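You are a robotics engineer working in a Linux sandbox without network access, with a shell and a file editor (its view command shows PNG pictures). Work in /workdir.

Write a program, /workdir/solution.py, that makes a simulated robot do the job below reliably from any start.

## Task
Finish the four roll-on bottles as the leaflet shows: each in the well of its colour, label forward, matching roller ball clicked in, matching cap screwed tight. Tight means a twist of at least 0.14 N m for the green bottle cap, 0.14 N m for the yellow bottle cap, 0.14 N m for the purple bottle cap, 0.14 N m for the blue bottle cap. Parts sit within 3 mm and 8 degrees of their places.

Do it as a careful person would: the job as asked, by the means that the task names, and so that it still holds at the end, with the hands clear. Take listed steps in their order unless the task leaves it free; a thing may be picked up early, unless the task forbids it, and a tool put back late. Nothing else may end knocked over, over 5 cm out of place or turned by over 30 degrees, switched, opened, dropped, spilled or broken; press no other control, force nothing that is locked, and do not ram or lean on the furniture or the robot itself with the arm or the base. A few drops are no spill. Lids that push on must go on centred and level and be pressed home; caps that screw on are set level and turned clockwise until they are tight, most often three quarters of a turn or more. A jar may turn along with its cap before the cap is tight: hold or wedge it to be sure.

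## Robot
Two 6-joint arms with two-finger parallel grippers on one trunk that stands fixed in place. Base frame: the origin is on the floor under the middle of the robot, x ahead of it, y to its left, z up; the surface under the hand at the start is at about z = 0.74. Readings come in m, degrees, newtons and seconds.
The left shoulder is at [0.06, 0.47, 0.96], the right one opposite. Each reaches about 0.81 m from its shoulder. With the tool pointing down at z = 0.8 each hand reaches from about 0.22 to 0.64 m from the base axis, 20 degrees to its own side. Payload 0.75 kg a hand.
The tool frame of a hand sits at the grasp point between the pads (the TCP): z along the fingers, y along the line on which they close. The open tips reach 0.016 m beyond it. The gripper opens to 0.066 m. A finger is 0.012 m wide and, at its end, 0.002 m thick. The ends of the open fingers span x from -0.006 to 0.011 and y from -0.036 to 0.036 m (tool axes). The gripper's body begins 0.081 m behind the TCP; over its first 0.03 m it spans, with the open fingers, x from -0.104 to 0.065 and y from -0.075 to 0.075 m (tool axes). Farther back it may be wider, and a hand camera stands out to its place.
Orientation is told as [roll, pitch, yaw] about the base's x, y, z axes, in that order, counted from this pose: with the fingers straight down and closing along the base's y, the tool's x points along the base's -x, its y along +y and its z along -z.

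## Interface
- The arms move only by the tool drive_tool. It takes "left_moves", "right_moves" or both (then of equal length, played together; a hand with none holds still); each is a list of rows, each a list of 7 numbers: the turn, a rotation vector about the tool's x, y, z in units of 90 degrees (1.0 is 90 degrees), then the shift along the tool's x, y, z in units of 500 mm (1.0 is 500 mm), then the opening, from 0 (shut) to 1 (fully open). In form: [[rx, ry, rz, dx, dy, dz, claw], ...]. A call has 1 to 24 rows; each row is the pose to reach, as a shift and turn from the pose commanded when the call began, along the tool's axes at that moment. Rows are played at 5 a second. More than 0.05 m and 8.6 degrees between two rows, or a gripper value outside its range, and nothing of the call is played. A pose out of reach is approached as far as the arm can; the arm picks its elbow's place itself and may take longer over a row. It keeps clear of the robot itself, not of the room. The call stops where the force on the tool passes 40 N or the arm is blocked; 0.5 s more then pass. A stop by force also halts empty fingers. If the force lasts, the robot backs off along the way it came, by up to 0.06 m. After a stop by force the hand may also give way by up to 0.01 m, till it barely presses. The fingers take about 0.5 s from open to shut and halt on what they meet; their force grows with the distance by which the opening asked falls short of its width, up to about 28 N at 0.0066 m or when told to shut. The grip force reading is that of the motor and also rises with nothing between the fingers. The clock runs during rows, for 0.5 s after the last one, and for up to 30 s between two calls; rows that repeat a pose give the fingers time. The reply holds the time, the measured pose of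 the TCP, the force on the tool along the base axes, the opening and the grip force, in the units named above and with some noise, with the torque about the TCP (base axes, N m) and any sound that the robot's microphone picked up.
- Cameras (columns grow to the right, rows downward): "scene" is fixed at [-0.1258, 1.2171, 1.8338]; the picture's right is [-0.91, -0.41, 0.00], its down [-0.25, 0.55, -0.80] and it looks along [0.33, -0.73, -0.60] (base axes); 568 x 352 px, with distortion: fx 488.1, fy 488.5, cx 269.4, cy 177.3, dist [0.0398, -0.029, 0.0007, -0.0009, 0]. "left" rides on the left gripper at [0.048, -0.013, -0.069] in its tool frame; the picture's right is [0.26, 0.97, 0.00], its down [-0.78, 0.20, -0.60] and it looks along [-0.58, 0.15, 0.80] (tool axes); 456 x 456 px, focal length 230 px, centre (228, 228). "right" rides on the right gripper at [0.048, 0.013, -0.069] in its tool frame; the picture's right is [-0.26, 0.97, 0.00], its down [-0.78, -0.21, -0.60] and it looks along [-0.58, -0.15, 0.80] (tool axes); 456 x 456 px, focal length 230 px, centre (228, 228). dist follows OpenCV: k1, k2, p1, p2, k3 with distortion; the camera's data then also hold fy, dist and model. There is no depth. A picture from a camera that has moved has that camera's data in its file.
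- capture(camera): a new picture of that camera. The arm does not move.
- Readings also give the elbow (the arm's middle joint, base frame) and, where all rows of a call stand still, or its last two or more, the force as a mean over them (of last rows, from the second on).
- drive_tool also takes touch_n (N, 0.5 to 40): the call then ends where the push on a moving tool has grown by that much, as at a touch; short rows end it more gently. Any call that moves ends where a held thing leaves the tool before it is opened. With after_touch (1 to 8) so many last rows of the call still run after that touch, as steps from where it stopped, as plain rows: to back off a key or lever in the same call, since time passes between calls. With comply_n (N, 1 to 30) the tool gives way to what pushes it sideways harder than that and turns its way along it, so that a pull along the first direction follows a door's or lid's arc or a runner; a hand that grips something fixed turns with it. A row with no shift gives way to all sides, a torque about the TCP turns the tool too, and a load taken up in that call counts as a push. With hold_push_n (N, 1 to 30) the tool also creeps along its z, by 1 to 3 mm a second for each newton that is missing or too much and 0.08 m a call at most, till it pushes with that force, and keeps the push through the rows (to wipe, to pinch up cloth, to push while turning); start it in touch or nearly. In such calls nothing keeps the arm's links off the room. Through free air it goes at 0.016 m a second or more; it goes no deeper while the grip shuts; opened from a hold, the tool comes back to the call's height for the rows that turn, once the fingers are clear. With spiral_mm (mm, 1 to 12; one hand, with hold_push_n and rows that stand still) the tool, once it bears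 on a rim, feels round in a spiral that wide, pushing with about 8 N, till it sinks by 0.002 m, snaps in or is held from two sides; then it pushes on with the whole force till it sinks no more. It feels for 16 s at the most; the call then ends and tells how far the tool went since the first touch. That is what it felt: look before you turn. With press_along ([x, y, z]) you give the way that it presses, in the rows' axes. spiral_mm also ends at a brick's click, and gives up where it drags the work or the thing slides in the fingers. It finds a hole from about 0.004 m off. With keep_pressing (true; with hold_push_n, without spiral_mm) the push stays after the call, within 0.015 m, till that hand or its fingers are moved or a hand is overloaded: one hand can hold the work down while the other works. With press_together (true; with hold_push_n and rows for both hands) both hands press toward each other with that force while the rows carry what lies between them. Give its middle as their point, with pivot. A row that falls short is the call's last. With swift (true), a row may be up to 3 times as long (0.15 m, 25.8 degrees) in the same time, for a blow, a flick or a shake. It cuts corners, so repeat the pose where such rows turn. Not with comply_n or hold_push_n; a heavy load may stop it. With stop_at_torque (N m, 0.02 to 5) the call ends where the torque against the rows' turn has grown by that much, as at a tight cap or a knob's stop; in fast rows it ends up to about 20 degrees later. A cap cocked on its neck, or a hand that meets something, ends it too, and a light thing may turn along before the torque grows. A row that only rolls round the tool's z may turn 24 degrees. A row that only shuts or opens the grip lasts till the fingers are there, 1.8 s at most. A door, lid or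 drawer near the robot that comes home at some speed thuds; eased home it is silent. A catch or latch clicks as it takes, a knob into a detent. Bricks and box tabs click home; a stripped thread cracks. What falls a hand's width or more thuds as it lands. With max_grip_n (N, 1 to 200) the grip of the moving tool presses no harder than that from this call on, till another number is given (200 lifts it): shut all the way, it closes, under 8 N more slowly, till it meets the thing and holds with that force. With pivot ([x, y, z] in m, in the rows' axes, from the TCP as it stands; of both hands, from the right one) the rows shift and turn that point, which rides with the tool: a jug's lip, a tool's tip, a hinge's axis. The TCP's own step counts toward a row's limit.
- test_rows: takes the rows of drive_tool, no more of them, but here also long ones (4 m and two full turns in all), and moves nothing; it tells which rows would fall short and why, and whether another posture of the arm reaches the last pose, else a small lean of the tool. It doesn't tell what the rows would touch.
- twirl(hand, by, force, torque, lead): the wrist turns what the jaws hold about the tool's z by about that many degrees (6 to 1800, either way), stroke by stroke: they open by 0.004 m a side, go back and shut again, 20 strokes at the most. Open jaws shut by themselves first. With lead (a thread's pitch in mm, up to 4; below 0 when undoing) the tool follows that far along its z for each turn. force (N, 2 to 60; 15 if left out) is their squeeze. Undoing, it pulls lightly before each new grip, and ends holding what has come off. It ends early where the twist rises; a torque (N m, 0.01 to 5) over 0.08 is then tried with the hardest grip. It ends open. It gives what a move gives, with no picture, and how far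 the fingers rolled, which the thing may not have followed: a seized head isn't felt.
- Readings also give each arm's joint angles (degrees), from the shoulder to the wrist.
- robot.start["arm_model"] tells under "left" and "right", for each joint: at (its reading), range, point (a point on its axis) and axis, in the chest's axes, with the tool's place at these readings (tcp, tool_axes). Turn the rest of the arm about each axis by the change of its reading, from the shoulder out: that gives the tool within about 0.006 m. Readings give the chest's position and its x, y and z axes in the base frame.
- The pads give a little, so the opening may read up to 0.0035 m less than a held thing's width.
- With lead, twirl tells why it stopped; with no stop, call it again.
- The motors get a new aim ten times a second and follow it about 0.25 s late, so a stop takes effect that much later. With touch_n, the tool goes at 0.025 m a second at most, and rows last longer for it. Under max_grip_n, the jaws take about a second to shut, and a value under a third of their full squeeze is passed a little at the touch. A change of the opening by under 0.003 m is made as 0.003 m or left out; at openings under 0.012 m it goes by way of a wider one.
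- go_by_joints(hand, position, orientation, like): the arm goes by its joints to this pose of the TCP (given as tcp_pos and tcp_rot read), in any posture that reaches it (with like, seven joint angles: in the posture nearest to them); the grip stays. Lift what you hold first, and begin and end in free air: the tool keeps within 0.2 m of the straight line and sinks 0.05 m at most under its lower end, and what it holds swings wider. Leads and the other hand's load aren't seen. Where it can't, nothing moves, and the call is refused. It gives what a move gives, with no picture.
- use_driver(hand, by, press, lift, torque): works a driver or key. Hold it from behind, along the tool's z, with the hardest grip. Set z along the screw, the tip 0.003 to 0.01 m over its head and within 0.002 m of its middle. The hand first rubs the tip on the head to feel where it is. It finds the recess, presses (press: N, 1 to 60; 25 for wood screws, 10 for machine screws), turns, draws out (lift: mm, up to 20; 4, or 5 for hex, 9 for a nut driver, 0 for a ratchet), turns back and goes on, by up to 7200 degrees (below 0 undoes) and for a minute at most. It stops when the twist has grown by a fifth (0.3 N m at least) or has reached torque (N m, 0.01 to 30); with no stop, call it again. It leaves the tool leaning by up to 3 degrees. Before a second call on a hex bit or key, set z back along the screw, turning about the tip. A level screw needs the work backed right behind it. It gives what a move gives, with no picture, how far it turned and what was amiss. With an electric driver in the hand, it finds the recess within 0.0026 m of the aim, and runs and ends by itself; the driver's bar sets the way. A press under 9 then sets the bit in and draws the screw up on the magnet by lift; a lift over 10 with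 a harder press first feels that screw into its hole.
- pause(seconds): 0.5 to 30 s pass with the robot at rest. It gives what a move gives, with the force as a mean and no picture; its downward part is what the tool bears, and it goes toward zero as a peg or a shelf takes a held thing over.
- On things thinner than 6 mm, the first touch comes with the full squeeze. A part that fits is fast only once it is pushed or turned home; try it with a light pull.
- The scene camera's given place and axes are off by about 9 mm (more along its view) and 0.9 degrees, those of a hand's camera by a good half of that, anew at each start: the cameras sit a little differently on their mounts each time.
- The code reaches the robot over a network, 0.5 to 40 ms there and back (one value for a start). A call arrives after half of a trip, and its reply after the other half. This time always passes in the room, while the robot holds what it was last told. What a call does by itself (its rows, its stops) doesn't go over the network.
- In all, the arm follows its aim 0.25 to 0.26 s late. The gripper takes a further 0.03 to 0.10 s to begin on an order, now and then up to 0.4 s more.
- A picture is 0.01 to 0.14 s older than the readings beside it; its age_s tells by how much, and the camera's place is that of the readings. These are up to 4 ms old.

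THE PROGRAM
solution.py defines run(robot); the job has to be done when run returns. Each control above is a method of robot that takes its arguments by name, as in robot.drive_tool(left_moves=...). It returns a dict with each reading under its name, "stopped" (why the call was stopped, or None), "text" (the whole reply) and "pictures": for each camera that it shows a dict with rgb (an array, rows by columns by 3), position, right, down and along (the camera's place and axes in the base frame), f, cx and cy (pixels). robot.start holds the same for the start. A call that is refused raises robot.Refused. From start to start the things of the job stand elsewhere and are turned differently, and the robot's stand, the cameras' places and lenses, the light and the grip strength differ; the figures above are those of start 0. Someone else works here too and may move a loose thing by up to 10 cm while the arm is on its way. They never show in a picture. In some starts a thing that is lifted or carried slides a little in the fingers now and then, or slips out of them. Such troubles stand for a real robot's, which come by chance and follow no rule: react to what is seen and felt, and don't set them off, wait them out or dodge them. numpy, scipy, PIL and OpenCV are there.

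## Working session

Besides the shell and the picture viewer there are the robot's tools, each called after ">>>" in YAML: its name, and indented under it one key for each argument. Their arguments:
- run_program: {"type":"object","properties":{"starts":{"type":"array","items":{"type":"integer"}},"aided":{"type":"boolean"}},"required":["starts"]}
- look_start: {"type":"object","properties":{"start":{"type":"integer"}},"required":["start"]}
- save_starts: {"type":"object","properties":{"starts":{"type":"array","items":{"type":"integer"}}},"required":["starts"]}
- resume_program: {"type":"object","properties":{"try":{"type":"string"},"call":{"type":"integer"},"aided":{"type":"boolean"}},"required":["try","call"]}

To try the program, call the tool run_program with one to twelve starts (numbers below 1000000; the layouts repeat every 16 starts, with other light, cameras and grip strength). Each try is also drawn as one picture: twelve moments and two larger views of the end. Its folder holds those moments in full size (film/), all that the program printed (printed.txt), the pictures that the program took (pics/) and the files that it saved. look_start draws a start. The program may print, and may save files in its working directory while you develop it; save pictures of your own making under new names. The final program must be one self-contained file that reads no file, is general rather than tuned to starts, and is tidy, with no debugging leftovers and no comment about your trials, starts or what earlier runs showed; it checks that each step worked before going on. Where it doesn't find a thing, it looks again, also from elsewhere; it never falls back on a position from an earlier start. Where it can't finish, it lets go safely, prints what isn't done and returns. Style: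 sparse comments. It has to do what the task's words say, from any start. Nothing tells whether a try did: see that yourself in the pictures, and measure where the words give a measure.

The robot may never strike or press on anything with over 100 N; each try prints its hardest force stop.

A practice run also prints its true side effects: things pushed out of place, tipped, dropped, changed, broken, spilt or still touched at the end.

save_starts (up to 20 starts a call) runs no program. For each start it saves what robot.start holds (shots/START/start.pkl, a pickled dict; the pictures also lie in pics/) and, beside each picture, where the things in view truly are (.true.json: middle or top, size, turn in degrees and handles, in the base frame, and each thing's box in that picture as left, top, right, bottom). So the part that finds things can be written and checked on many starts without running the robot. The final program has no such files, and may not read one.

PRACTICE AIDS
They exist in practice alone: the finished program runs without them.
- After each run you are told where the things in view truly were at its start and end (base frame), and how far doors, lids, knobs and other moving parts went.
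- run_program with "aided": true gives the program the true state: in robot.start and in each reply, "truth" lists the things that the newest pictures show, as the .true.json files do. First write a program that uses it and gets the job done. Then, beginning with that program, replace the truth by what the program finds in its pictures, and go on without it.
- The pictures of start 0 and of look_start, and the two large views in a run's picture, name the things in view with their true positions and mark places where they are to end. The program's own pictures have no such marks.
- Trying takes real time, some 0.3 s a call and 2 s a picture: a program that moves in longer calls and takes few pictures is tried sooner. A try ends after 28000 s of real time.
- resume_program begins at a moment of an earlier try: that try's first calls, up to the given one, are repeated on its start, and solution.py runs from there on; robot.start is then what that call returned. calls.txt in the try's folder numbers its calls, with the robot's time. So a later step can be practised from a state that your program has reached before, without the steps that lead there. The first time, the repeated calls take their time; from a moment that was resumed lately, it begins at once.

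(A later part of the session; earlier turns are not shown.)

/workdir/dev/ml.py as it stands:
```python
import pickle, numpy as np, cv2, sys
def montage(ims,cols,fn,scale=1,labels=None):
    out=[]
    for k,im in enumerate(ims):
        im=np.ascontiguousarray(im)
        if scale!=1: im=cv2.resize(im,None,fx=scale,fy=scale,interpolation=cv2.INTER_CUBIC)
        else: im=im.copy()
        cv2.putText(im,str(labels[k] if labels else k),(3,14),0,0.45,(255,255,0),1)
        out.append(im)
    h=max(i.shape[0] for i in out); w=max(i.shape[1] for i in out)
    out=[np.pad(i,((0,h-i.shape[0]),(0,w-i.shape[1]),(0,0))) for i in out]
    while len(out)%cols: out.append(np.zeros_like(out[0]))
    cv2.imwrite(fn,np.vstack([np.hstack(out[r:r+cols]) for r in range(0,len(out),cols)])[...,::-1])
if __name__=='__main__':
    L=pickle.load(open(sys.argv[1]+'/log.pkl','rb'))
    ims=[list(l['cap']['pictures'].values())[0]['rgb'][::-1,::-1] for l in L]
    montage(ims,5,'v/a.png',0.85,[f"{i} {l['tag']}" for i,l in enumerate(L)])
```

```bash
cd /workdir; cat dev/mk.py dev/z_dev.py dev/b4.py dev/b5.py dev/lv.py dev/crop.py dev/t21.py
```

```text
import sys,glob,base64,zlib
# mk.py body.py [state.pkl]
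s=''.join(open(f).read() for f in sorted(glob.glob('/workdir/src/[a-x]_*.py')))+open('/workdir/dev/z_dev.py').read()+open(sys.argv[1]).read()
if len(sys.argv)>2: s+='\nimport base64,zlib\nRESUME=zlib.decompress(base64.b64decode(%r))\n'%base64.b64encode(zlib.compress(open(sys.argv[2],'rb').read()))
else: s+='\nRESUME=None\n'
s+='def run(robot): dev(robot,body,RESUME)\n'
open('/workdir/solution.py','w').write(s); compile(s,'solution.py','exec')
# ---- dev only
import pickle, time, sys, traceback, os, copy
class Spy:
    def __init__(s,robot): s.r=robot; s.n=0; s.start=robot.start; s.Refused=robot.Refused; s.log=[]; s.truth={}; s.job=None; s.note(robot.start)
    def note(s,r):
        for t in r.get('truth') or []: s.truth[t['name']]=t
    def __getattr__(s,name):
        f=getattr(s.r,name)
        def call(**k):
            s.n+=1; fr=[f'{x.name}:{x.lineno}' for x in traceback.extract_stack()[:-1] if 'solution' in x.filename or x.filename==__file__][1:]
            try: r=f(**k)
            except s.Refused as e:
                print('REFUSED',s.n,name,e); s.n-=1; raise
            s.note(r); e=dict(n=s.n,name=name,args=k,stack=fr,reply={a:b for a,b in r.items() if a not in('pictures',)})
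            if name=='capture':
                e['pic']={a:b for a,b in r['pictures'][k['camera']].items() if a!='rgb'}
            if s.job is not None:
                e['things']={str(t):(t.state,t.T) for t in [s.job.world.rack,*s.job.world.parts.values()]}
                e['arms']={a.side:dict(goal=a.goal,grasp=a.grasp,held=str(a.held) if a.held else None,width=a.width,trim=a.trim,joints=a.joints,errors=a.errors,mount=a.mount,told=a.told_mount,way=a.way) for a in s.job.arms}
            s.log.append(e)
            if r.get('stopped') or 'sound' in r['text'].lower() or VERBOSE: print('   #%d'%s.n,name,fr[-3:],'|',' ; '.join(l for l in r['text'].split('\n') if not l.startswith(('left_','right_','chest','time_s','left joints','right joints'))))
            return r
        return call
VERBOSE=False
def _state(o): return {k:v for k,v in o.__dict__.items() if k not in('robot','reply')}
def freeze(job):
    W=job.world; th=[W.rack,*W.parts.values()]
    return dict(arms=[{**_state(a),'held':th.index(a.held) if a.held else None} for a in job.arms],things=[dict(t.__dict__) for t in th],room=dict(W.room.__dict__),
                job={k:(job.arms.index(v) if k=='busy' and v else v) for k,v in job.__dict__.items() if k not in('robot','arms','world')})
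def thaw(S,robot,cls):
    job=cls.__new__(cls); job.robot=robot; job.arms=[Arm.__new__(Arm) for _ in 'lr']; W=job.world=World(job.arms); th=[W.rack,*W.parts.values()]
    for t,d in zip(th,S['things']): t.__dict__.update(d)
    for a,d in zip(job.arms,S['arms']): a.__dict__.update(d); a.robot=robot; a.held=None if d['held'] is None else th[d['held']]
    W.room=Room.__new__(Room); W.room.__dict__.update(S['room']); job.__dict__.update(S['job']); job.busy=None if S['job']['busy'] is None else job.arms[S['job']['busy']]
    return job
def mark(job,tag):
    s=job.robot; print('== %s call %d t %.0f cpu %.0f'%(tag,s.n,s.log[-1]['reply'].get('time_s',0) if s.log else 0,time.process_time()))
    pickle.dump(dict(freeze(job),n=s.n),open('state_%d.pkl'%s.n,'wb'))
def dev(robot,body,resume=None):
    s=Spy(robot); np.set_printoptions(precision=1,suppress=True,linewidth=200)
    try:
        if resume:
            S=pickle.loads(resume); s.n=S['n']; job=thaw(S,s,Job)
        else: job=Job(s)
        s.job=job; body(job)
    except Exception: traceback.print_exc(file=sys.stdout)
    finally: pickle.dump(s.log,open('log.pkl','wb'))
def tr(job,name):
    t=job.robot.truth.get(name); return t and (t['centre'],t['yaw'],t['tilt'],t['foot_top_z'])
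def show(job,arm,tag,ref):
    T=arm.tool@arm.grasp if arm.held else arm.tool
    print(tag,'#%d'%job.robot.n,'d',(T[:3,3]-ref[:3,3])/MM,'r',Rotation.from_matrix(T[:3,:3]@ref[:3,:3].T).as_rotvec()/DEG,'F',arm.force,'T',(arm.torque*100).round(),'w %.1f'%(arm.width/MM))
def roller(job,c):
    W=job.world; r=W.parts['roller',c]; b=W.parts['bottle',c]
    arm=job.fetch(r); g0=arm.grasp
    _,seat=seating(W,r,arm,arm.grasp,above_seat(W,r))
    job.travel(arm,shifted(seat@inv(arm.grasp),.03*UP))
    v=arm.look(); ok=job.feel_in_hand(arm,v); print(c,'in hand',ok,untwist(arm.grasp@inv(g0))[3:]/DEG,(arm.grasp-g0)[:3,3]/MM,'lean',np.arccos(-arm.tool[2,2])/DEG*np.sign(-arm.tool[2,0]))
    tool=seat@inv(arm.grasp)
    arm.move(shifted(tool,.02*UP),learn=True); arm.move(shifted(tool,.011*UP),.04,learn=True); show(job,arm,'over',seat)
    v=arm.look(); print(tr(job,c+' roller ball insert'),tr(job,c+' roll-on bottle'))
    arm.move(tool,.03); show(job,arm,'down',seat)
    at=arm.tool
    for F in (10,14,18,22,26,30):
        arm.press(at,F,seat[:3,3]); show(job,arm,'press %d'%F,seat)
        if arm.heard('snap'): break
    arm.look(); print(tr(job,c+' roller ball insert'),tr(job,c+' roll-on bottle'))
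    arm.move(arm.tool,.03); show(job,arm,'ease',seat)
    job.let_go(arm); r.state='fitted'; r.T=seat
    arm.look(); print(tr(job,c+' roller ball insert'),tr(job,c+' roll-on bottle'))
    mark(job,c+' roller')
def body(job):
    W=job.world
    for c in COLOURS: roller(job,c)
    for c in ('blue','purple'):
        r=W.parts['cap',c]; job.examine(r); print(c,r.yaw/DEG,certainty(r),tr(job,c+' bottle cap'))
        if abs(wrap(r.yaw-tr(job,c+' bottle cap')[1]*DEG))>1.5: print('differs')
    mark(job,'caps seen')
def body(job):
    global VERBOSE
    W=job.world; c='blue'; r=W.parts['cap',c]
    P=lambda: (arm.look(),print('    ',tr(job,c+' bottle cap'),tr(job,c+' roll-on bottle'),tr(job,'bottle rack')[:2]))
    arm=job.fetch(r); g0=arm.grasp
    _,seat=seating(W,r,arm,arm.grasp,above_seat(W,r))
    job.travel(arm,shifted(seat@inv(arm.grasp),.045*UP))
    v=arm.look(); ok=job.feel_in_hand(arm,v); print(c,'in hand',ok,untwist(arm.grasp@inv(g0))[3:]/DEG,(arm.grasp-g0)[:3,3]/MM,'lean',np.arccos(-arm.tool[2,2])/DEG*np.sign(-arm.tool[2,0]))
    tool=seat@inv(arm.grasp)
    arm.move(shifted(tool,.036*UP),learn=True); arm.move(shifted(tool,.028*UP),.04,learn=True); show(job,arm,'over',seat); P()
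    mark(job,'cap over')
    for d in (18,12,6,2,-2,-6):
        arm.move(shifted(tool,d*MM*UP),.03); show(job,arm,'down %d'%d,seat)
    P(); mark(job,'cap on')
    arm.move(arm.tool); job.let_go(arm); r.state='fitted'; P()
    arm=job.arms[1]; top=seat[:3,3]+[0,0,.0165]
    T=pose(facing(heading(top-arm.shoulder)),top-[0,0,.004]); T=T@pose(None,[-PAD,0,0])
    arm.opening=.04; job.travel(arm,shifted(T,.035*UP)); P(); arm.move(shifted(T,.018*UP),learn=True); arm.move(T,.04); show(job,arm,'regrasp',T)
    mark(job,'regrasp')
    VERBOSE=True
    for k in range(8):
        arm.note(job.robot.twirl(hand=arm.side,by=90,force=15,torque=0.2)); show(job,arm,'twirl',T); P()
# lv.py run from to [p]  : lists calls; with p draws the pictures
exec(open('/workdir/dev/off.py').read())
import os
class LA(Arm):
    def __init__(s,side,d): s.side=side; s.shoulder=np.array([.06,.47*SIDES[side],.96]); s.errors=d['errors']; s.mount=d['mount']; s.told_mount=d['told']; s.grasp=d['grasp']; s.held=None; s.goal=d['goal']; s.width=d['width']; s.joints=d['joints']
def load(run): return pickle.load(open(f'/workdir/runs/{run}/log.pkl','rb'))
_F={}
def picfile(run,e):
    if run not in _F:
        fs=sorted(glob.glob(f"/workdir/runs/{run}/pics/*_*.png"),key=lambda f:int(os.path.basename(f).split('_')[0])); caps=[x['n'] for x in load(run) if x['name']=='capture']; _F[run]=dict(zip(caps,fs[len(fs)-len(caps):]))
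    return _F[run][e['n']]
def view_of(run,e,later=None):
    s=e['args']['camera']; a=LA(s,(later or e)['arms'][s]); p=dict(e['pic'],rgb=cv2.imread(picfile(run,e))[...,::-1])
    return View(p,a,backward(a.shoulder,camera_pose(p)@inv(a.told_mount)),e['arms'][s]['width'])
def world_of(e,arms=None):
    W=World(arms or [LA(s,e['arms'][s]) for s in SIDES])
    for t in [W.rack,*W.parts.values()]: t.state,t.T=e['things'][str(t)]
    return W
def side_of(e): return e['args'].get('hand') or e['args'].get('camera') or ('left' if 'left_moves' in e['args'] else 'right')
def overlay(run,e,nxt,k=2):
    v=view_of(run,e); W=world_of(nxt); im=None; d=nxt['arms'][v.arm.side]
    for t in W.known():
        T=v.tool@d['grasp'] if d['held']==str(t) else t.T
        sh=PATCHES if t.kind=='rack' else BODIES[t.kind]
        im=draw(v,[apply(inv(v.camera)@T,s) for s in sh],(255,0,0) if t.state!='held' else (0,255,255),im,k)
    return im[::-1,::-1]
def full(run,n):
    L=load(run); e=[x for x in L if x['n']==n][0]; W=world_of(e); S=pickle.load(open(sorted(glob.glob(f'/workdir/runs/{run}/state_*.pkl'))[0],'rb'))
    W.room=Room.__new__(Room); W.room.__dict__.update(S['room'])
    for a in W.arms:
        h=e['arms'][a.side]['held']; a.held=[t for t in W.parts.values() if str(t)==h][0] if h else None
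    return W,e
if __name__=='__main__':
    run=sys.argv[1]; L=load(run); a,b=int(sys.argv[2]),int(sys.argv[3]); ims=[]; lab=[]; np.set_printoptions(precision=1)
    for i,e in enumerate(L):
        if not a<=e['n']<=b: continue
        s=side_of(e); r=e['reply']; st='/'.join(x.split(':')[0] for x in e['stack'][2:] if not x.startswith(('play','follow','call')))
        if e['name']=='capture':
            if 'p' not in sys.argv[4:]: print(e['n'],'LOOK',s,st)
            else: ims.append(overlay(run,e,L[min(i+1,len(L)-1)])); lab.append('%d %s'%(e['n'],st[-40:]))
        elif 'p' not in sys.argv[4:]:
            A=LA(s,e['arms'][s]); A.note(r); G=A.tool_at(A.goal); T=A.tool
            print(e['n'],s[0],st[-44:],len(e['args'].get(s+'_moves',[])),'t%.0f'%r['time_s'],'p',(T[:3,3]-[0,0,TABLE])/MM,'err',(T-G)[:3,3]/MM,'%.1f'%(norm(untwist(inv(G)@T)[3:])/DEG),'F',A.force,'Tz %.2f'%A.torque[2],'w%.1f'%(A.width/MM),'g%.0f'%r[s+'_grasp_force'],r['stopped'] or '')
    if ims:
        n=len(ims); cols=2 if n<=4 else 3 if n<=9 else 4 if n<=16 else 5
        montage(ims,cols,'/workdir/v/a.png',min(1,1800/cols/912),lab)
# crop.py run size n1 n2 ... : zoomed crops about the held thing or the TCP, plain and with overlay
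exec(open('/workdir/dev/lv.py').read().split("if __name__")[0])
run=sys.argv[1]; h=int(sys.argv[2]); L=load(run); ims=[]; lab=[]; k=max(2,int(round(225/h)))
for i,e in enumerate(L):
    if e['name']=='capture' and str(e['n']) in sys.argv[3:]:
        v=view_of(run,e); c=v.project(apply(inv(v.arm.mount),[0,0,.014])); c=np.clip(c,h,456-h).astype(int)
        o=overlay(run,e,L[min(i+1,len(L)-1)],k)[::-1,::-1]; p=cv2.resize(((v.rgb/255)**.75*255).astype('u1'),None,fx=k,fy=k,interpolation=cv2.INTER_CUBIC)
        for im in (p,o): ims.append(im[(c[1]-h)*k:(c[1]+h)*k,(c[0]-h)*k:(c[0]+h)*k][::-1,::-1]); lab.append(e['n'])
montage(ims,4,'/workdir/v/a.png',1,lab)
exec(open('dev/off.py').read())
def desc(p,t,arm,grip,spot):
    tg=spot if spot is not None else p.seating(arm,grip.grasp)[1]
    a=(t.T@inv(grip.grasp)); b=tg@inv(grip.grasp); t.T=tg
    return '%s%.1f(%d/%d%s,%d)'%(arm.side[0].upper(),p.cost,np.arccos(-a[2,2])/DEG*np.sign(-a[2,0]),np.arcsin(a[2,1])/DEG,'' if grip.family else 'e',np.arccos(-b[2,2])/DEG*np.sign(-b[2,0]))
for st in [int(x) for x in sys.argv[1:]] or STARTS:
    W,V,TR=loaded(st)
    for a in W.arms: a.joints_for=Arm.joints_for.__get__(a)
    W.room=Room(W,V); out=[]; print(st)
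    for t in W.parts.values():
        if t.kind=='cap' and t.state!='lost' and abs(wrap(t.yaw-TR[tname(t)]['yaw']*DEG))>1.5: t.T=t.T@pose(rot_x(np.pi))
        if t.kind!='bottle' and t.state!='lost' and boxed_in(W,t):
            p=Planner(W,t); p.cost,c=p.by_way_of_spot(np.zeros(len(p.ways)),0,np.inf); print('   early',t,desc(p,t,*c) if c else 'FAIL')
    for t in W.parts.values():
        if t.state=='lost':
            if t.kind=='bottle': t.T=well(W,t.colour); t.state='fitted'
            continue
        t0=time.time(); s='%s%s:'%(t.colour[0],t.kind[0])
        try:
            for k in range(3):
                p=Planner(W,t); c=p.choose(2.5+2*k); s+=desc(p,t,*c)
                if c[2] is None: break
                s+='>'
        except Trouble as e: s+='FAIL'; t.T=seats(W,t)[0]
        t.state='fitted'; out.append(s+'[%.0fs]'%(time.time()-t0))
    for k in range(0,len(out),4): print('   ','  '.join(out[k:k+4]))
```

View /workdir/start0/pics/000_scene.png

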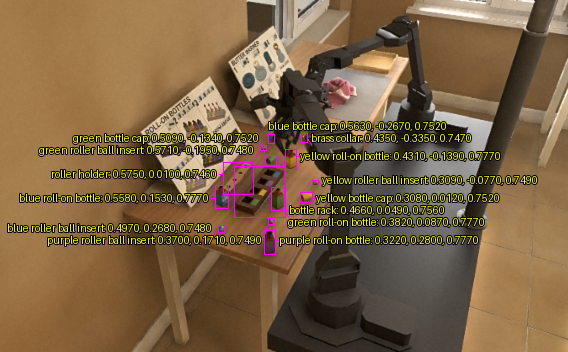

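```bash
cd /workdir; cat runs/012_start1/printed.txt | cut -c1-330; ls runs/012_start1 runs/011_start1; cat runs/011_start1/printed.txt | cut -c1-220
```

```text
blue in hand True [0.1 0.  0.1] [-0.1  0.1 -0. ] lean -59.60223193799037
over #313 d [ 0.7 -2.1 26.1] r [-0.   0.1 -0.1] F [-1.9 -1.2  2. ] T [6. 5. 2.] w 23.8
     ([0.462, -0.141, 0.857], 179.0, 1, [0.84, 0.874]) ([0.462, -0.14, 0.787], -89.0, 0, [0.75, 0.824]) ([0.455, -0.058, 0.756], -90.0)
== cap over call 314 t 0 cpu 1
down 18 #315 d [-0.7 -2.  16.2] r [-0.2  0.2 -0.3] F [-2.3 -2.9  2. ] T [10. 12.  5.] w 23.8
down 12 #316 d [-0.7 -1.8 10. ] r [-0.3  0.3 -0.1] F [-1.1 -2.4  2.3] T [ 5. 11.  4.] w 23.8
down 6 #317 d [-0.7 -1.6  5.4] r [-0.1  0.1 -0.2] F [-1.9 -1.7  2.4] T [4. 9. 1.] w 23.8
down 2 #318 d [-1.  -1.4  0.9] r [-0.   0.3 -0.2] F [-1.6 -3.7  1.5] T [ 7.  6. -2.] w 23.8
down -2 #319 d [1.6 0.8 1. ] r [-0.3 -0.1 -0.2] F [-6.9 -7.5  6.6] T [-11.  22.  11.] w 23.8
down -6 #320 d [4.5 1.3 1.5] r [-0.4 -0.8  0. ] F [-5.8 -6.   7.4] T [-22.  15. -14.] w 23.9
     ([0.466, -0.138, 0.832], 179.0, 3, [0.815, 0.85]) ([0.463, -0.139, 0.788], -89.0, 3, [0.75, 0.826]) ([0.455, -0.058, 0.756], -90.0)
== cap on call 321 t 0 cpu 2
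     ([0.461, -0.14, 0.831], -164.0, 0, [0.815, 0.848]) ([0.461, -0.141, 0.787], -89.0, 0, [0.75, 0.824]) ([0.455, -0.058, 0.756], -89.0)
     ([0.461, -0.14, 0.831], -164.0, 0, [0.815, 0.848]) ([0.461, -0.141, 0.787], -89.0, 0, [0.75, 0.824]) ([0.455, -0.058, 0.756], -89.0)
regrasp #330 d [ 0.3 -0.6 -0.4] r [ 0.2  0.2 -0.3] F [-0.2 -0.2  2.1] T [-6. 15. -1.] w 39.8
== regrasp call 330 t 526 cpu 2
   #331 twirl ['dev:1531', 'body:1560'] | stops so far: 1, the hardest at 40 N ; fingers rolled: 90.0 ; strokes: 2
twirl #331 d [ 0.1 -3.2 -4.6] r [ -0.4   0.2 -90. ] F [-0.6  0.2  0.9] T [-5.  3.  2.] w 38.0
   #332 capture ['body:1560', '<lambda>:1542', 'look:902'] | taken
     ([0.462, -0.14, 0.831], 108.0, 0, [0.814, 0.847]) ([0.462, -0.14, 0.787], -91.0, 0, [0.75, 0.824]) ([0.455, -0.058, 0.756], -89.0)
   #333 twirl ['dev:1531', 'body:1560'] | stops so far: 1, the hardest at 40 N ; fingers rolled: 90.0 ; strokes: 3
twirl #333 d [ 0.4 -0.5 -1. ] r [  -0.3   -0.1 -119.1] F [-3.3 -3.   0.2] T [-1. -3.  5.] w 37.7
   #334 capture ['body:1560', '<lambda>:1542', 'look:902'] | taken
     ([0.461, -0.14, 0.83], 22.0, 0, [0.814, 0.847]) ([0.461, -0.14, 0.787], -90.0, 0, [0.75, 0.824]) ([0.455, -0.058, 0.756], -89.0)
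   #335 twirl ['dev:1531', 'body:1560'] | stops so far: 1, the hardest at 40 N ; fingers rolled: 90.0 ; strokes: 2
twirl #335 d [-0.6 -1.8 -1.2] r [  -0.6   -0.6 -148.9] F [-2.5 -1.2  0.6] T [-5.  5. -2.] w 37.6
   #336 capture ['body:1560', '<lambda>:1542', 'look:902'] | taken
     ([0.462, -0.14, 0.83], -65.0, 0, [0.813, 0.846]) ([0.462, -0.14, 0.787], -89.0, 0, [0.75, 0.824]) ([0.455, -0.058, 0.756], -89.0)
   #337 twirl ['dev:1531', 'body:1560'] | stops so far: 1, the hardest at 40 N ; fingers rolled: 90.0 ; strokes: 2
twirl #337 d [-0.4 -1.  -0.9] r [  -0.7   -0.5 -118.6] F [-1.  -0.5  0.5] T [-9. 11.  7.] w 37.6
   #338 capture ['body:1560', '<lambda>:1542', 'look:902'] | taken
     ([0.462, -0.14, 0.829], -154.0, 0, [0.812, 0.845]) ([0.462, -0.14, 0.787], -90.0, 0, [0.75, 0.824]) ([0.455, -0.058, 0.756], -89.0)
   #339 twirl ['dev:1531', 'body:1560'] | stops so far: 1, the hardest at 40 N ; fingers rolled: 90.0 ; strokes: 2
twirl #339 d [-1.1 -1.2  0.5] r [  -0.9   -1.1 -148.2] F [-1.4 -1.4  0.8] T [-8.  7.  1.] w 37.7
   #340 capture ['body:1560', '<lambda>:1542', 'look:902'] | taken
     ([0.461, -0.14, 0.828], 119.0, 0, [0.812, 0.845]) ([0.461, -0.14, 0.787], -90.0, 0, [0.75, 0.824]) ([0.455, -0.058, 0.756], -89.0)
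   #341 twirl ['dev:1531', 'body:1560'] | stops so far: 1, the hardest at 40 N ; fingers rolled: 90.0 ; strokes: 2
twirl #341 d [-2.  -2.3 -1.8] r [  -1.3   -0.3 -117.8] F [ 1.9  1.3 -0.2] T [-2.  5.  2.] w 36.8
   #342 capture ['body:1560', '<lambda>:1542', 'look:902'] | taken
     ([0.462, -0.14, 0.827], 31.0, 0, [0.811, 0.844]) ([0.462, -0.14, 0.787], -91.0, 0, [0.75, 0.824]) ([0.455, -0.058, 0.756], -89.0)
   #343 twirl ['dev:1531', 'body:1560'] | stops so far: 1, the hardest at 40 N ; fingers rolled: 90.0 ; strokes: 2
twirl #343 d [-2.8 -2.2 -2.2] r [  -1.1   -0.9 -147.2] F [3.7 2.9 0.4] T [-7. 10.  0.] w 37.9
   #344 capture ['body:1560', '<lambda>:1542', 'look:902'] | taken
     ([0.462, -0.14, 0.827], -58.0, 0, [0.81, 0.843]) ([0.462, -0.14, 0.787], -91.0, 0, [0.75, 0.824]) ([0.455, -0.058, 0.756], -89.0)
   #345 twirl ['dev:1531', 'body:1560'] | stops so far: 1, the hardest at 40 N ; fingers rolled: 90.0 ; strokes: 2
twirl #345 d [-2.2 -0.2  0.1] r [  -1.3   -0.1 -116.7] F [-5.1 -2.7 -0.6] T [  2. -16.   1.] w 37.8
   #346 capture ['body:1560', '<lambda>:1542', 'look:902'] | taken
     ([0.462, -0.14, 0.826], -146.0, 0, [0.809, 0.842]) ([0.462, -0.14, 0.787], -91.0, 0, [0.75, 0.824]) ([0.455, -0.058, 0.756], -89.0)
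runs/011_start1:
calls.txt
film
film.png
log.pkl
pics
printed.txt
solution.py
state_207.pkl
state_229.pkl
state_270.pkl
state_291.pkl
state_300.pkl

runs/012_start1:
calls.txt
film
film.png
log.pkl
pics
printed.txt
solution.py
state_314.pkl
state_321.pkl
state_330.pkl
green in hand True [-0.2  0.   0.3] [-0.  -0.  -0.1] lean 59.80893188025275
over #198 d [-0.2  1.3  8.7] r [ 0.1  0.1 -0. ] F [-2.   1.2  2.2] T [ 5.  1. 14.] w 15.8
([0.459, 0.025, 0.837], 165.0, 0, [0.825, 0.848]) ([0.46, 0.024, 0.787], -90.0, 0, [0.75, 0.824])
down #200 d [ 1.4 -1.1  2.9] r [-0.4 -0.2  0.2] F [-2.4  4.9  2.4] T [ 6.  1. 16.] w 15.8
press 10 #201 d [ 1.8 -0.1  0.2] r [-0.1 -0.2  0.3] F [-0.9  0.2 14.5] T [ 1.  2. -5.] w 15.8
press 14 #202 d [ 1.4  0.5 -0.9] r [-0.  -0.2  0.3] F [ 1.  -1.7 18.8] T [  5. -15.   0.] w 15.8
([0.46, 0.024, 0.827], 165.0, 0, [0.816, 0.839]) ([0.46, 0.024, 0.787], -89.0, 0, [0.75, 0.824])
ease #204 d [2.2 0.3 2.5] r [-0.1 -0.3  0.7] F [-0.7  1.5 -4.2] T [ 8. 10. -3.] w 15.8
([0.461, 0.024, 0.828], 165.0, 0, [0.816, 0.839]) ([0.461, 0.024, 0.787], -90.0, 0, [0.75, 0.824])
== green roller call 207 t 0 cpu 1
yellow in hand True [-0.1 -0.   0.3] [ 0.1 -0.1 -0.1] lean 69.26904117597445
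over #221 d [-0.1 -0.9 11.8] r [-0.3  0.1 -0.1] F [-1.5  3.7  2.1] T [0. 5. 5.] w 15.7
([0.46, -0.032, 0.84], 168.0, 1, [0.828, 0.851]) ([0.461, -0.03, 0.787], -89.0, 0, [0.75, 0.824])
down #223 d [1.4 0.8 0.9] r [-0.1 -0.   0.1] F [-2.1  5.4  3.4] T [-4.  4.  0.] w 15.7
press 10 #224 d [ 1.3  1.3 -0.6] r [ 0.1 -0.5 -0.1] F [ 0.1 -3.1 15.5] T [-14. -13.  -9.] w 15.7
([0.46, -0.03, 0.828], 168.0, 0, [0.816, 0.839]) ([0.461, -0.03, 0.787], -89.0, 0, [0.75, 0.824])
ease #226 d [1.1 1.6 0.8] r [-0.3 -0.4  0.2] F [ 0.3 -0.7 -3.5] T [ -9.  15. -10.] w 15.7
([0.461, -0.03, 0.828], 169.0, 0, [0.816, 0.839]) ([0.461, -0.03, 0.787], -90.0, 0, [0.75, 0.824])
== yellow roller call 229 t 0 cpu 2
purple in hand True [ 0.4 -7.3 -0.6] [-0.1 -0.1 -0.3] lean 61.21183073569906
over #257 d [0.9 1.8 9.4] r [0.2 0.2 0.2] F [-0.4 -0.3  1. ] T [ 8.  1. 14.] w 14.3
([0.462, -0.083, 0.837], -144.0, 8, [0.824, 0.85]) ([0.462, -0.085, 0.787], -90.0, 0, [0.75, 0.824])
down #259 d [1.9 1.1 7.8] r [ 0.5 -0.7 -0.2] F [-3.8  6.7  8.2] T [15.  3. 14.] w 14.3
press 10 #260 d [0.9 1.2 7. ] r [ 1.6 -1.2 -0.9] F [-0.6 -0.1 16.1] T [  5. -11.  -6.] w 14.3
press 14 #261 d [0.8 1.  6.6] r [ 1.8 -1.2 -1.1] F [ 2.8 -4.8 20.9] T [14. -1.  8.] w 14.3
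press 18 #262 d [0.7 1.1 6.3] r [ 2.  -1.3 -1.2] F [ 0.   0.  25.8] T [ 15. -27. -16.] w 14.3
press 22 #263 d [2.6 4.3 2.5] r [ 1.7 -0.8 -0.6] F [ 4.5 -5.6 25.2] T [ 20. -13.   5.] w 14.3
press 26 #264 d [3.3 3.6 0.7] r [ 1.  -0.6 -0.7] F [ 10.2 -14.8  31.8] T [ -4. -18.  22.] w 14.3
press 30 #265 d [3.3 3.9 0.5] r [ 0.9 -0.7 -0.3] F [  9.4 -13.9  34.5] T [-20. -25.  20.] w 14.3
([0.463, -0.081, 0.832], -143.0, 27, [0.816, 0.848]) ([0.46, -0.083, 0.788], -90.0, 5, [0.749, 0.826])
ease #267 d [3.1 1.2 7. ] r [ 0.  -0.9 -0.5] F [ 0.   0.7 -2. ] T [-2.  1. -1.] w 14.3
([0.464, -0.087, 0.831], -136.0, 27, [0.815, 0.846]) ([0.461, -0.086, 0.787], -90.0, 0, [0.75, 0.824])
== purple roller call 270 t 0 cpu 4
blue in hand True [0.2 2.8 0.3] [-1.2  0.   1.6] lean -69.87543799415317
over #283 d [ 0.9  0.3 11.2] r [-0.2  0.4  0.1] F [-2.8  6.9  2.5] T [ 3.  1. 11.] w 14.3
([0.461, -0.139, 0.839], 173.0, 3, [0.827, 0.851]) ([0.462, -0.14, 0.787], -90.0, 0, [0.75, 0.824])
down #285 d [1.5 0.  2. ] r [-0.2 -0.4 -0.1] F [-2.8  4.4  2.7] T [ 4.  5. 12.] w 14.3
press 10 #286 d [ 1.3  0.3 -0.4] r [ 0.3 -0.7 -0.5] F [ 3.8 -8.3 14.1] T [ -9. -22.  13.] w 14.3
([0.461, -0.139, 0.828], 172.0, 1, [0.816, 0.839]) ([0.462, -0.14, 0.787], -90.0, 1, [0.75, 0.824])
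ease #288 d [ 1.  -0.4  4.3] r [-0.2 -1.  -0.6] F [ 1.6 -5.4 -4.6] T [13.  6. 18.] w 14.3
([0.462, -0.14, 0.828], 172.0, 0, [0.816, 0.839]) ([0.462, -0.14, 0.787], -90.0, 0, [0.75, 0.824])
== blue roller call 291 t 0 cpu 5
blue -159.71690738839354 1.3509162883245032 ([0.316, 0.04, 0.752], 19.0, 90, [0.74, 0.765])
differs
purple -57.030500919974635 1.1133087286648276 ([0.298, -0.302, 0.752], 123.0, 90, [0.74, 0.765])
differs
== caps seen call 300 t 0 cpu 6
```

```bash
cd /workdir; python3 dev/lv.py 008_start1 48 184 | cut -c1-170 | grep -E "set_bottle|STOP" | grep -v "fetch" | head -60; cat dev/off.py
```

```text
57 l set_bottle/travel 20 t103 p [461.4  28.7 111.1] err [-0.   1.4 -1.4] 0.5 F [ 0.6 -0.8  0.4] Tz -0.07 w29.2 g33 
58 LOOK left set_bottle/look
59 l set_bottle/move 2 t104 p [460.9  27.2  95.8] err [-0.3  1.1 -1.7] 0.4 F [0.1 0.4 0.1] Tz 0.00 w29.2 g33 
60 l set_bottle/move 3 t105 p [461.   25.9  85.1] err [-0.3 -0.3 -0.4] 0.3 F [ 1.  -0.5  0.7] Tz -0.04 w29.2 g33 
61 LOOK left set_bottle/look
62 l set_bottle/move 3 t106 p [461.5  26.6  71.8] err [0.3 0.4 0.3] 0.2 F [1.  0.2 1.7] Tz -0.04 w29.2 g32 
63 l set_bottle/move 3 t107 p [461.5  26.8  58.3] err [0.3 0.7 1.8] 0.2 F [-0.3  1.7  4.7] Tz -0.03 w29.2 g33 
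64 l set_bottle/let_go/open_to 1 t108 p [460.9  25.6  56.1] err [-0.4 -0.6 -0.4] 0.2 F [ 1.1 -1.1  1.2] Tz 0.02 w40.1 g0 
65 l set_bottle/let_go/move 5 t110 p [460.7  25.5 109.1] err [-0.9 -1.3  0.9] 0.7 F [ 1.5 -1.5 -3.4] Tz 0.07 w40.1 g0 
66 LOOK left set_bottle/look
75 l set_bottle/travel 24 t127 p [459.7 -27.4 109.4] err [-2.5 -0.9 -2.9] 0.5 F [ 1.6 -1.1  0.1] Tz -0.06 w29.2 g33 
76 LOOK left set_bottle/look
77 l set_bottle/move 2 t128 p [459.6 -27.3  95.1] err [-2.6 -0.7 -2.1] 0.5 F [0.4 0.1 1.4] Tz -0.08 w29.2 g33 
78 l set_bottle/move 3 t129 p [460.4 -25.4  80.9] err [-1.8  1.2 -4.3] 0.7 F [ 0.7 -1.5  0.5] Tz -0.05 w29.2 g33 
79 LOOK left set_bottle/look
80 l set_bottle/move 3 t130 p [463.  -26.5  74.5] err [0.8 0.  3.3] 0.3 F [-0.1  0.   2.7] Tz -0.07 w29.2 g33 
81 l set_bottle/move 3 t131 p [463.1 -26.4  60.1] err [1.  0.1 3.9] 0.2 F [0.  2.1 4.4] Tz -0.12 w29.2 g33 
82 l set_bottle/let_go/open_to 1 t132 p [463.3 -26.7  57. ] err [ 1.1 -0.1  0.8] 0.5 F [-6.2  5.8  1.3] Tz 0.02 w40.1 g0 
83 l set_bottle/let_go/move 5 t134 p [465.3 -27.6 115.1] err [ 2.  -1.2  5.1] 0.7 F [ 1.2 -0.9 -3.5] Tz 0.07 w40.1 g0 
84 LOOK left set_bottle/look
142 r set_bottle/travel 19 t245 p [462.1 -78.6 110.2] err [-1.3 -0.4 -1. ] 0.2 F [0.7 0.5 0.2] Tz 0.02 w29.2 g34 
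143 LOOK right set_bottle/look
144 r set_bottle/move 2 t246 p [462.6 -77.7  92.6] err [-1.  -1.3 -3.1] 0.3 F [-2.2 -2.6  0.6] Tz -0.01 w29.2 g33 
145 r set_bottle/move 3 t247 p [463.  -77.1  83.8] err [-0.6 -0.7  0.1] 0.3 F [-2.  -2.   0.7] Tz -0.02 w29.2 g33 
146 LOOK right set_bottle/look
147 r set_bottle/move 3 t248 p [463.3 -75.9  75.5] err [-0.3  0.5  5.7] 0.2 F [-0.3 -1.1 13.2] Tz 0.00 w29.2 g33 
148 r set_bottle/move 3 t249 p [464.  -75.1  75.1] err [ 0.4  1.4 20.3] 0.6 F [-15.5 -13.8  26.9] Tz 0.10 w29.2 g32 
149 r set_bottle/let_go/open_to 1 t250 p [464.3 -75.1  56.3] err [0.8 1.3 1.5] 0.5 F [ 0.9 -0.5  1.5] Tz 0.00 w40.1 g0 
150 r set_bottle/let_go/move 6 t252 p [465.9 -74.1 126.8] err [1.8 1.  1.8] 0.3 F [ 1.7  1.2 -3.6] Tz -0.01 w40.1 g0 
151 LOOK right set_bottle/look
175 r set_bottle/travel 22 t295 p [ 463.9 -139.5  110.6] err [-0.4 -1.1 -1.7] 0.4 F [0.2 1.  0.9] Tz 0.00 w29.2 g32 
176 LOOK right set_bottle/look
177 r set_bottle/move 2 t296 p [ 463.7 -140.    95.1] err [-0.7 -0.9 -2.2] 0.5 F [0.1 0.9 1.1] Tz 0.00 w29.2 g33 
178 r set_bottle/move 3 t297 p [ 465.  -139.8   86.2] err [ 0.7 -0.7  0.8] 0.5 F [-0.8 -0.2  1.1] Tz 0.02 w29.2 g33 
179 LOOK right set_bottle/look
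180 r set_bottle/move 3 t299 p [ 464.3 -139.2   71.2] err [ 0.  -0.1 -0.2] 0.3 F [0.8 0.5 1.1] Tz 0.00 w29.2 g33 
181 r set_bottle/move 3 t300 p [ 464.7 -139.6   57.2] err [ 0.4 -0.5  0.9] 0.3 F [0.7 0.1 6.9] Tz -0.01 w29.2 g33 
182 r set_bottle/let_go/open_to 1 t301 p [ 464.8 -139.4   56.7] err [ 0.5 -0.3  0.4] 0.3 F [-0.3 -0.3  1.3] Tz -0.02 w40.1 g0 
183 r set_bottle/let_go/move 4 t302 p [ 466.  -138.5  107.9] err [1.1 1.1 0.7] 0.1 F [ 0.4  0.  -3. ] Tz 0.05 w40.1 g0 
184 LOOK right set_bottle/look
import pickle,sys,glob,time,json
sys.path.insert(0,'/workdir/dev')
from ml import montage
for f in sorted(glob.glob('/workdir/src/[a-y]_*.py')): exec(compile(open(f).read(),f,'exec'))
np.set_printoptions(precision=2,suppress=True,linewidth=220)
def draw(view,shapes,col=(255,0,0),im=None,k=3):
    if im is None: im=cv2.resize(view.rgb.astype('u1'),None,fx=k,fy=k,interpolation=cv2.INTER_CUBIC)
    for X in shapes:
        if X[:,2].min()>.002: cv2.polylines(im,[np.round(((Hull(view,X).uv+.5)*k-.5)*16).astype(np.int32)],True,col,1,cv2.LINE_AA,4)
    return im
NAME={'bottle':'%s roll-on bottle','cap':'%s bottle cap','roller':'%s roller ball insert'}
def tname(t): return 'bottle rack' if t.kind=='rack' else NAME[t.kind]%t.colour
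STARTS=[0,1,2,3,5,6,7,9,10,12,14,15]
def told(p): return pose(Rotation.from_matrix(np.column_stack([p['right'],p['down'],p['along']])).as_matrix(),p['position'])
class FakeArm:
    def __init__(s,side,start):
        s.side=side; s.shoulder=np.array([.06,.47*SIDES[side],.96]); s.mount=MOUNTS[side]; s.errors=np.zeros(18)
        rd=pose(Rotation.from_euler('xyz',start[side+'_tcp_rot'],degrees=True).as_matrix()@DOWN,start[side+'_tcp_pos']); s.told=inv(rd)@told(start['pictures'][side])
    def tool_at(s,q,extra=0):
        e=s.errors+extra
        return shifted(twist(e[6:12])@forward(np.zeros(3),q+e[:6])[0]@twist(e[12:]),s.shoulder)
    def view(a,p): return View(p,a,backward(a.shoulder,told(p)@inv(a.told)))
def survey(st):
    L=pickle.load(open(f'runs/007_start{st}/log.pkl','rb')); start=L.pop()['start']; TR={t['name']:t for l in L for t in l['cap']['truth']}
    arms=[FakeArm(s,start) for s in SIDES]; V=[]
    for a in arms:
        v=[a.view(l['cap']['pictures'][a.side]) for l in L if l['side']==a.side]; a.mount,g=find_mount(v,a.side); V+=v
    return World(arms),V,TR
def loaded(st):
    W,V,TR=survey(st); a,t=pickle.load(open(f'dev/w{st}.pkl','rb'))
    for arm,(e,m) in zip(W.arms,a): arm.errors,arm.mount=e,m
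    for th,x in zip([W.rack,*W.parts.values()],t): th.T,th.state,th.clues=x
    return W,V,TR
```

```bash
cd /workdir; python3 dev/lv.py 011_start1 185 300 | grep LOOK | head -40; python3 dev/crop.py 011_start1 110 196 199 219 222 255 258 281 284
```

```text
187 LOOK left roller/fetch/take/look
193 LOOK left roller/fetch/take/look
196 LOOK left roller/look
199 LOOK left roller/look
203 LOOK left roller/look
207 LOOK left roller/look
210 LOOK left roller/fetch/take/look
216 LOOK left roller/fetch/take/look
219 LOOK left roller/look
222 LOOK left roller/look
225 LOOK left roller/look
229 LOOK left roller/look
232 LOOK right roller/fetch/take/look
238 LOOK right roller/fetch/take/look
246 LOOK left roller/fetch/take/look
252 LOOK left roller/fetch/take/look
255 LOOK left roller/look
258 LOOK left roller/look
266 LOOK left roller/look
270 LOOK left roller/look
272 LOOK left roller/fetch/take/look
278 LOOK left roller/fetch/take/look
281 LOOK left roller/look
284 LOOK left roller/look
287 LOOK left roller/look
291 LOOK left roller/look
295 LOOK right examine/look_at/look
297 LOOK right examine/look_at/look
300 LOOK right examine/look_at/look
```

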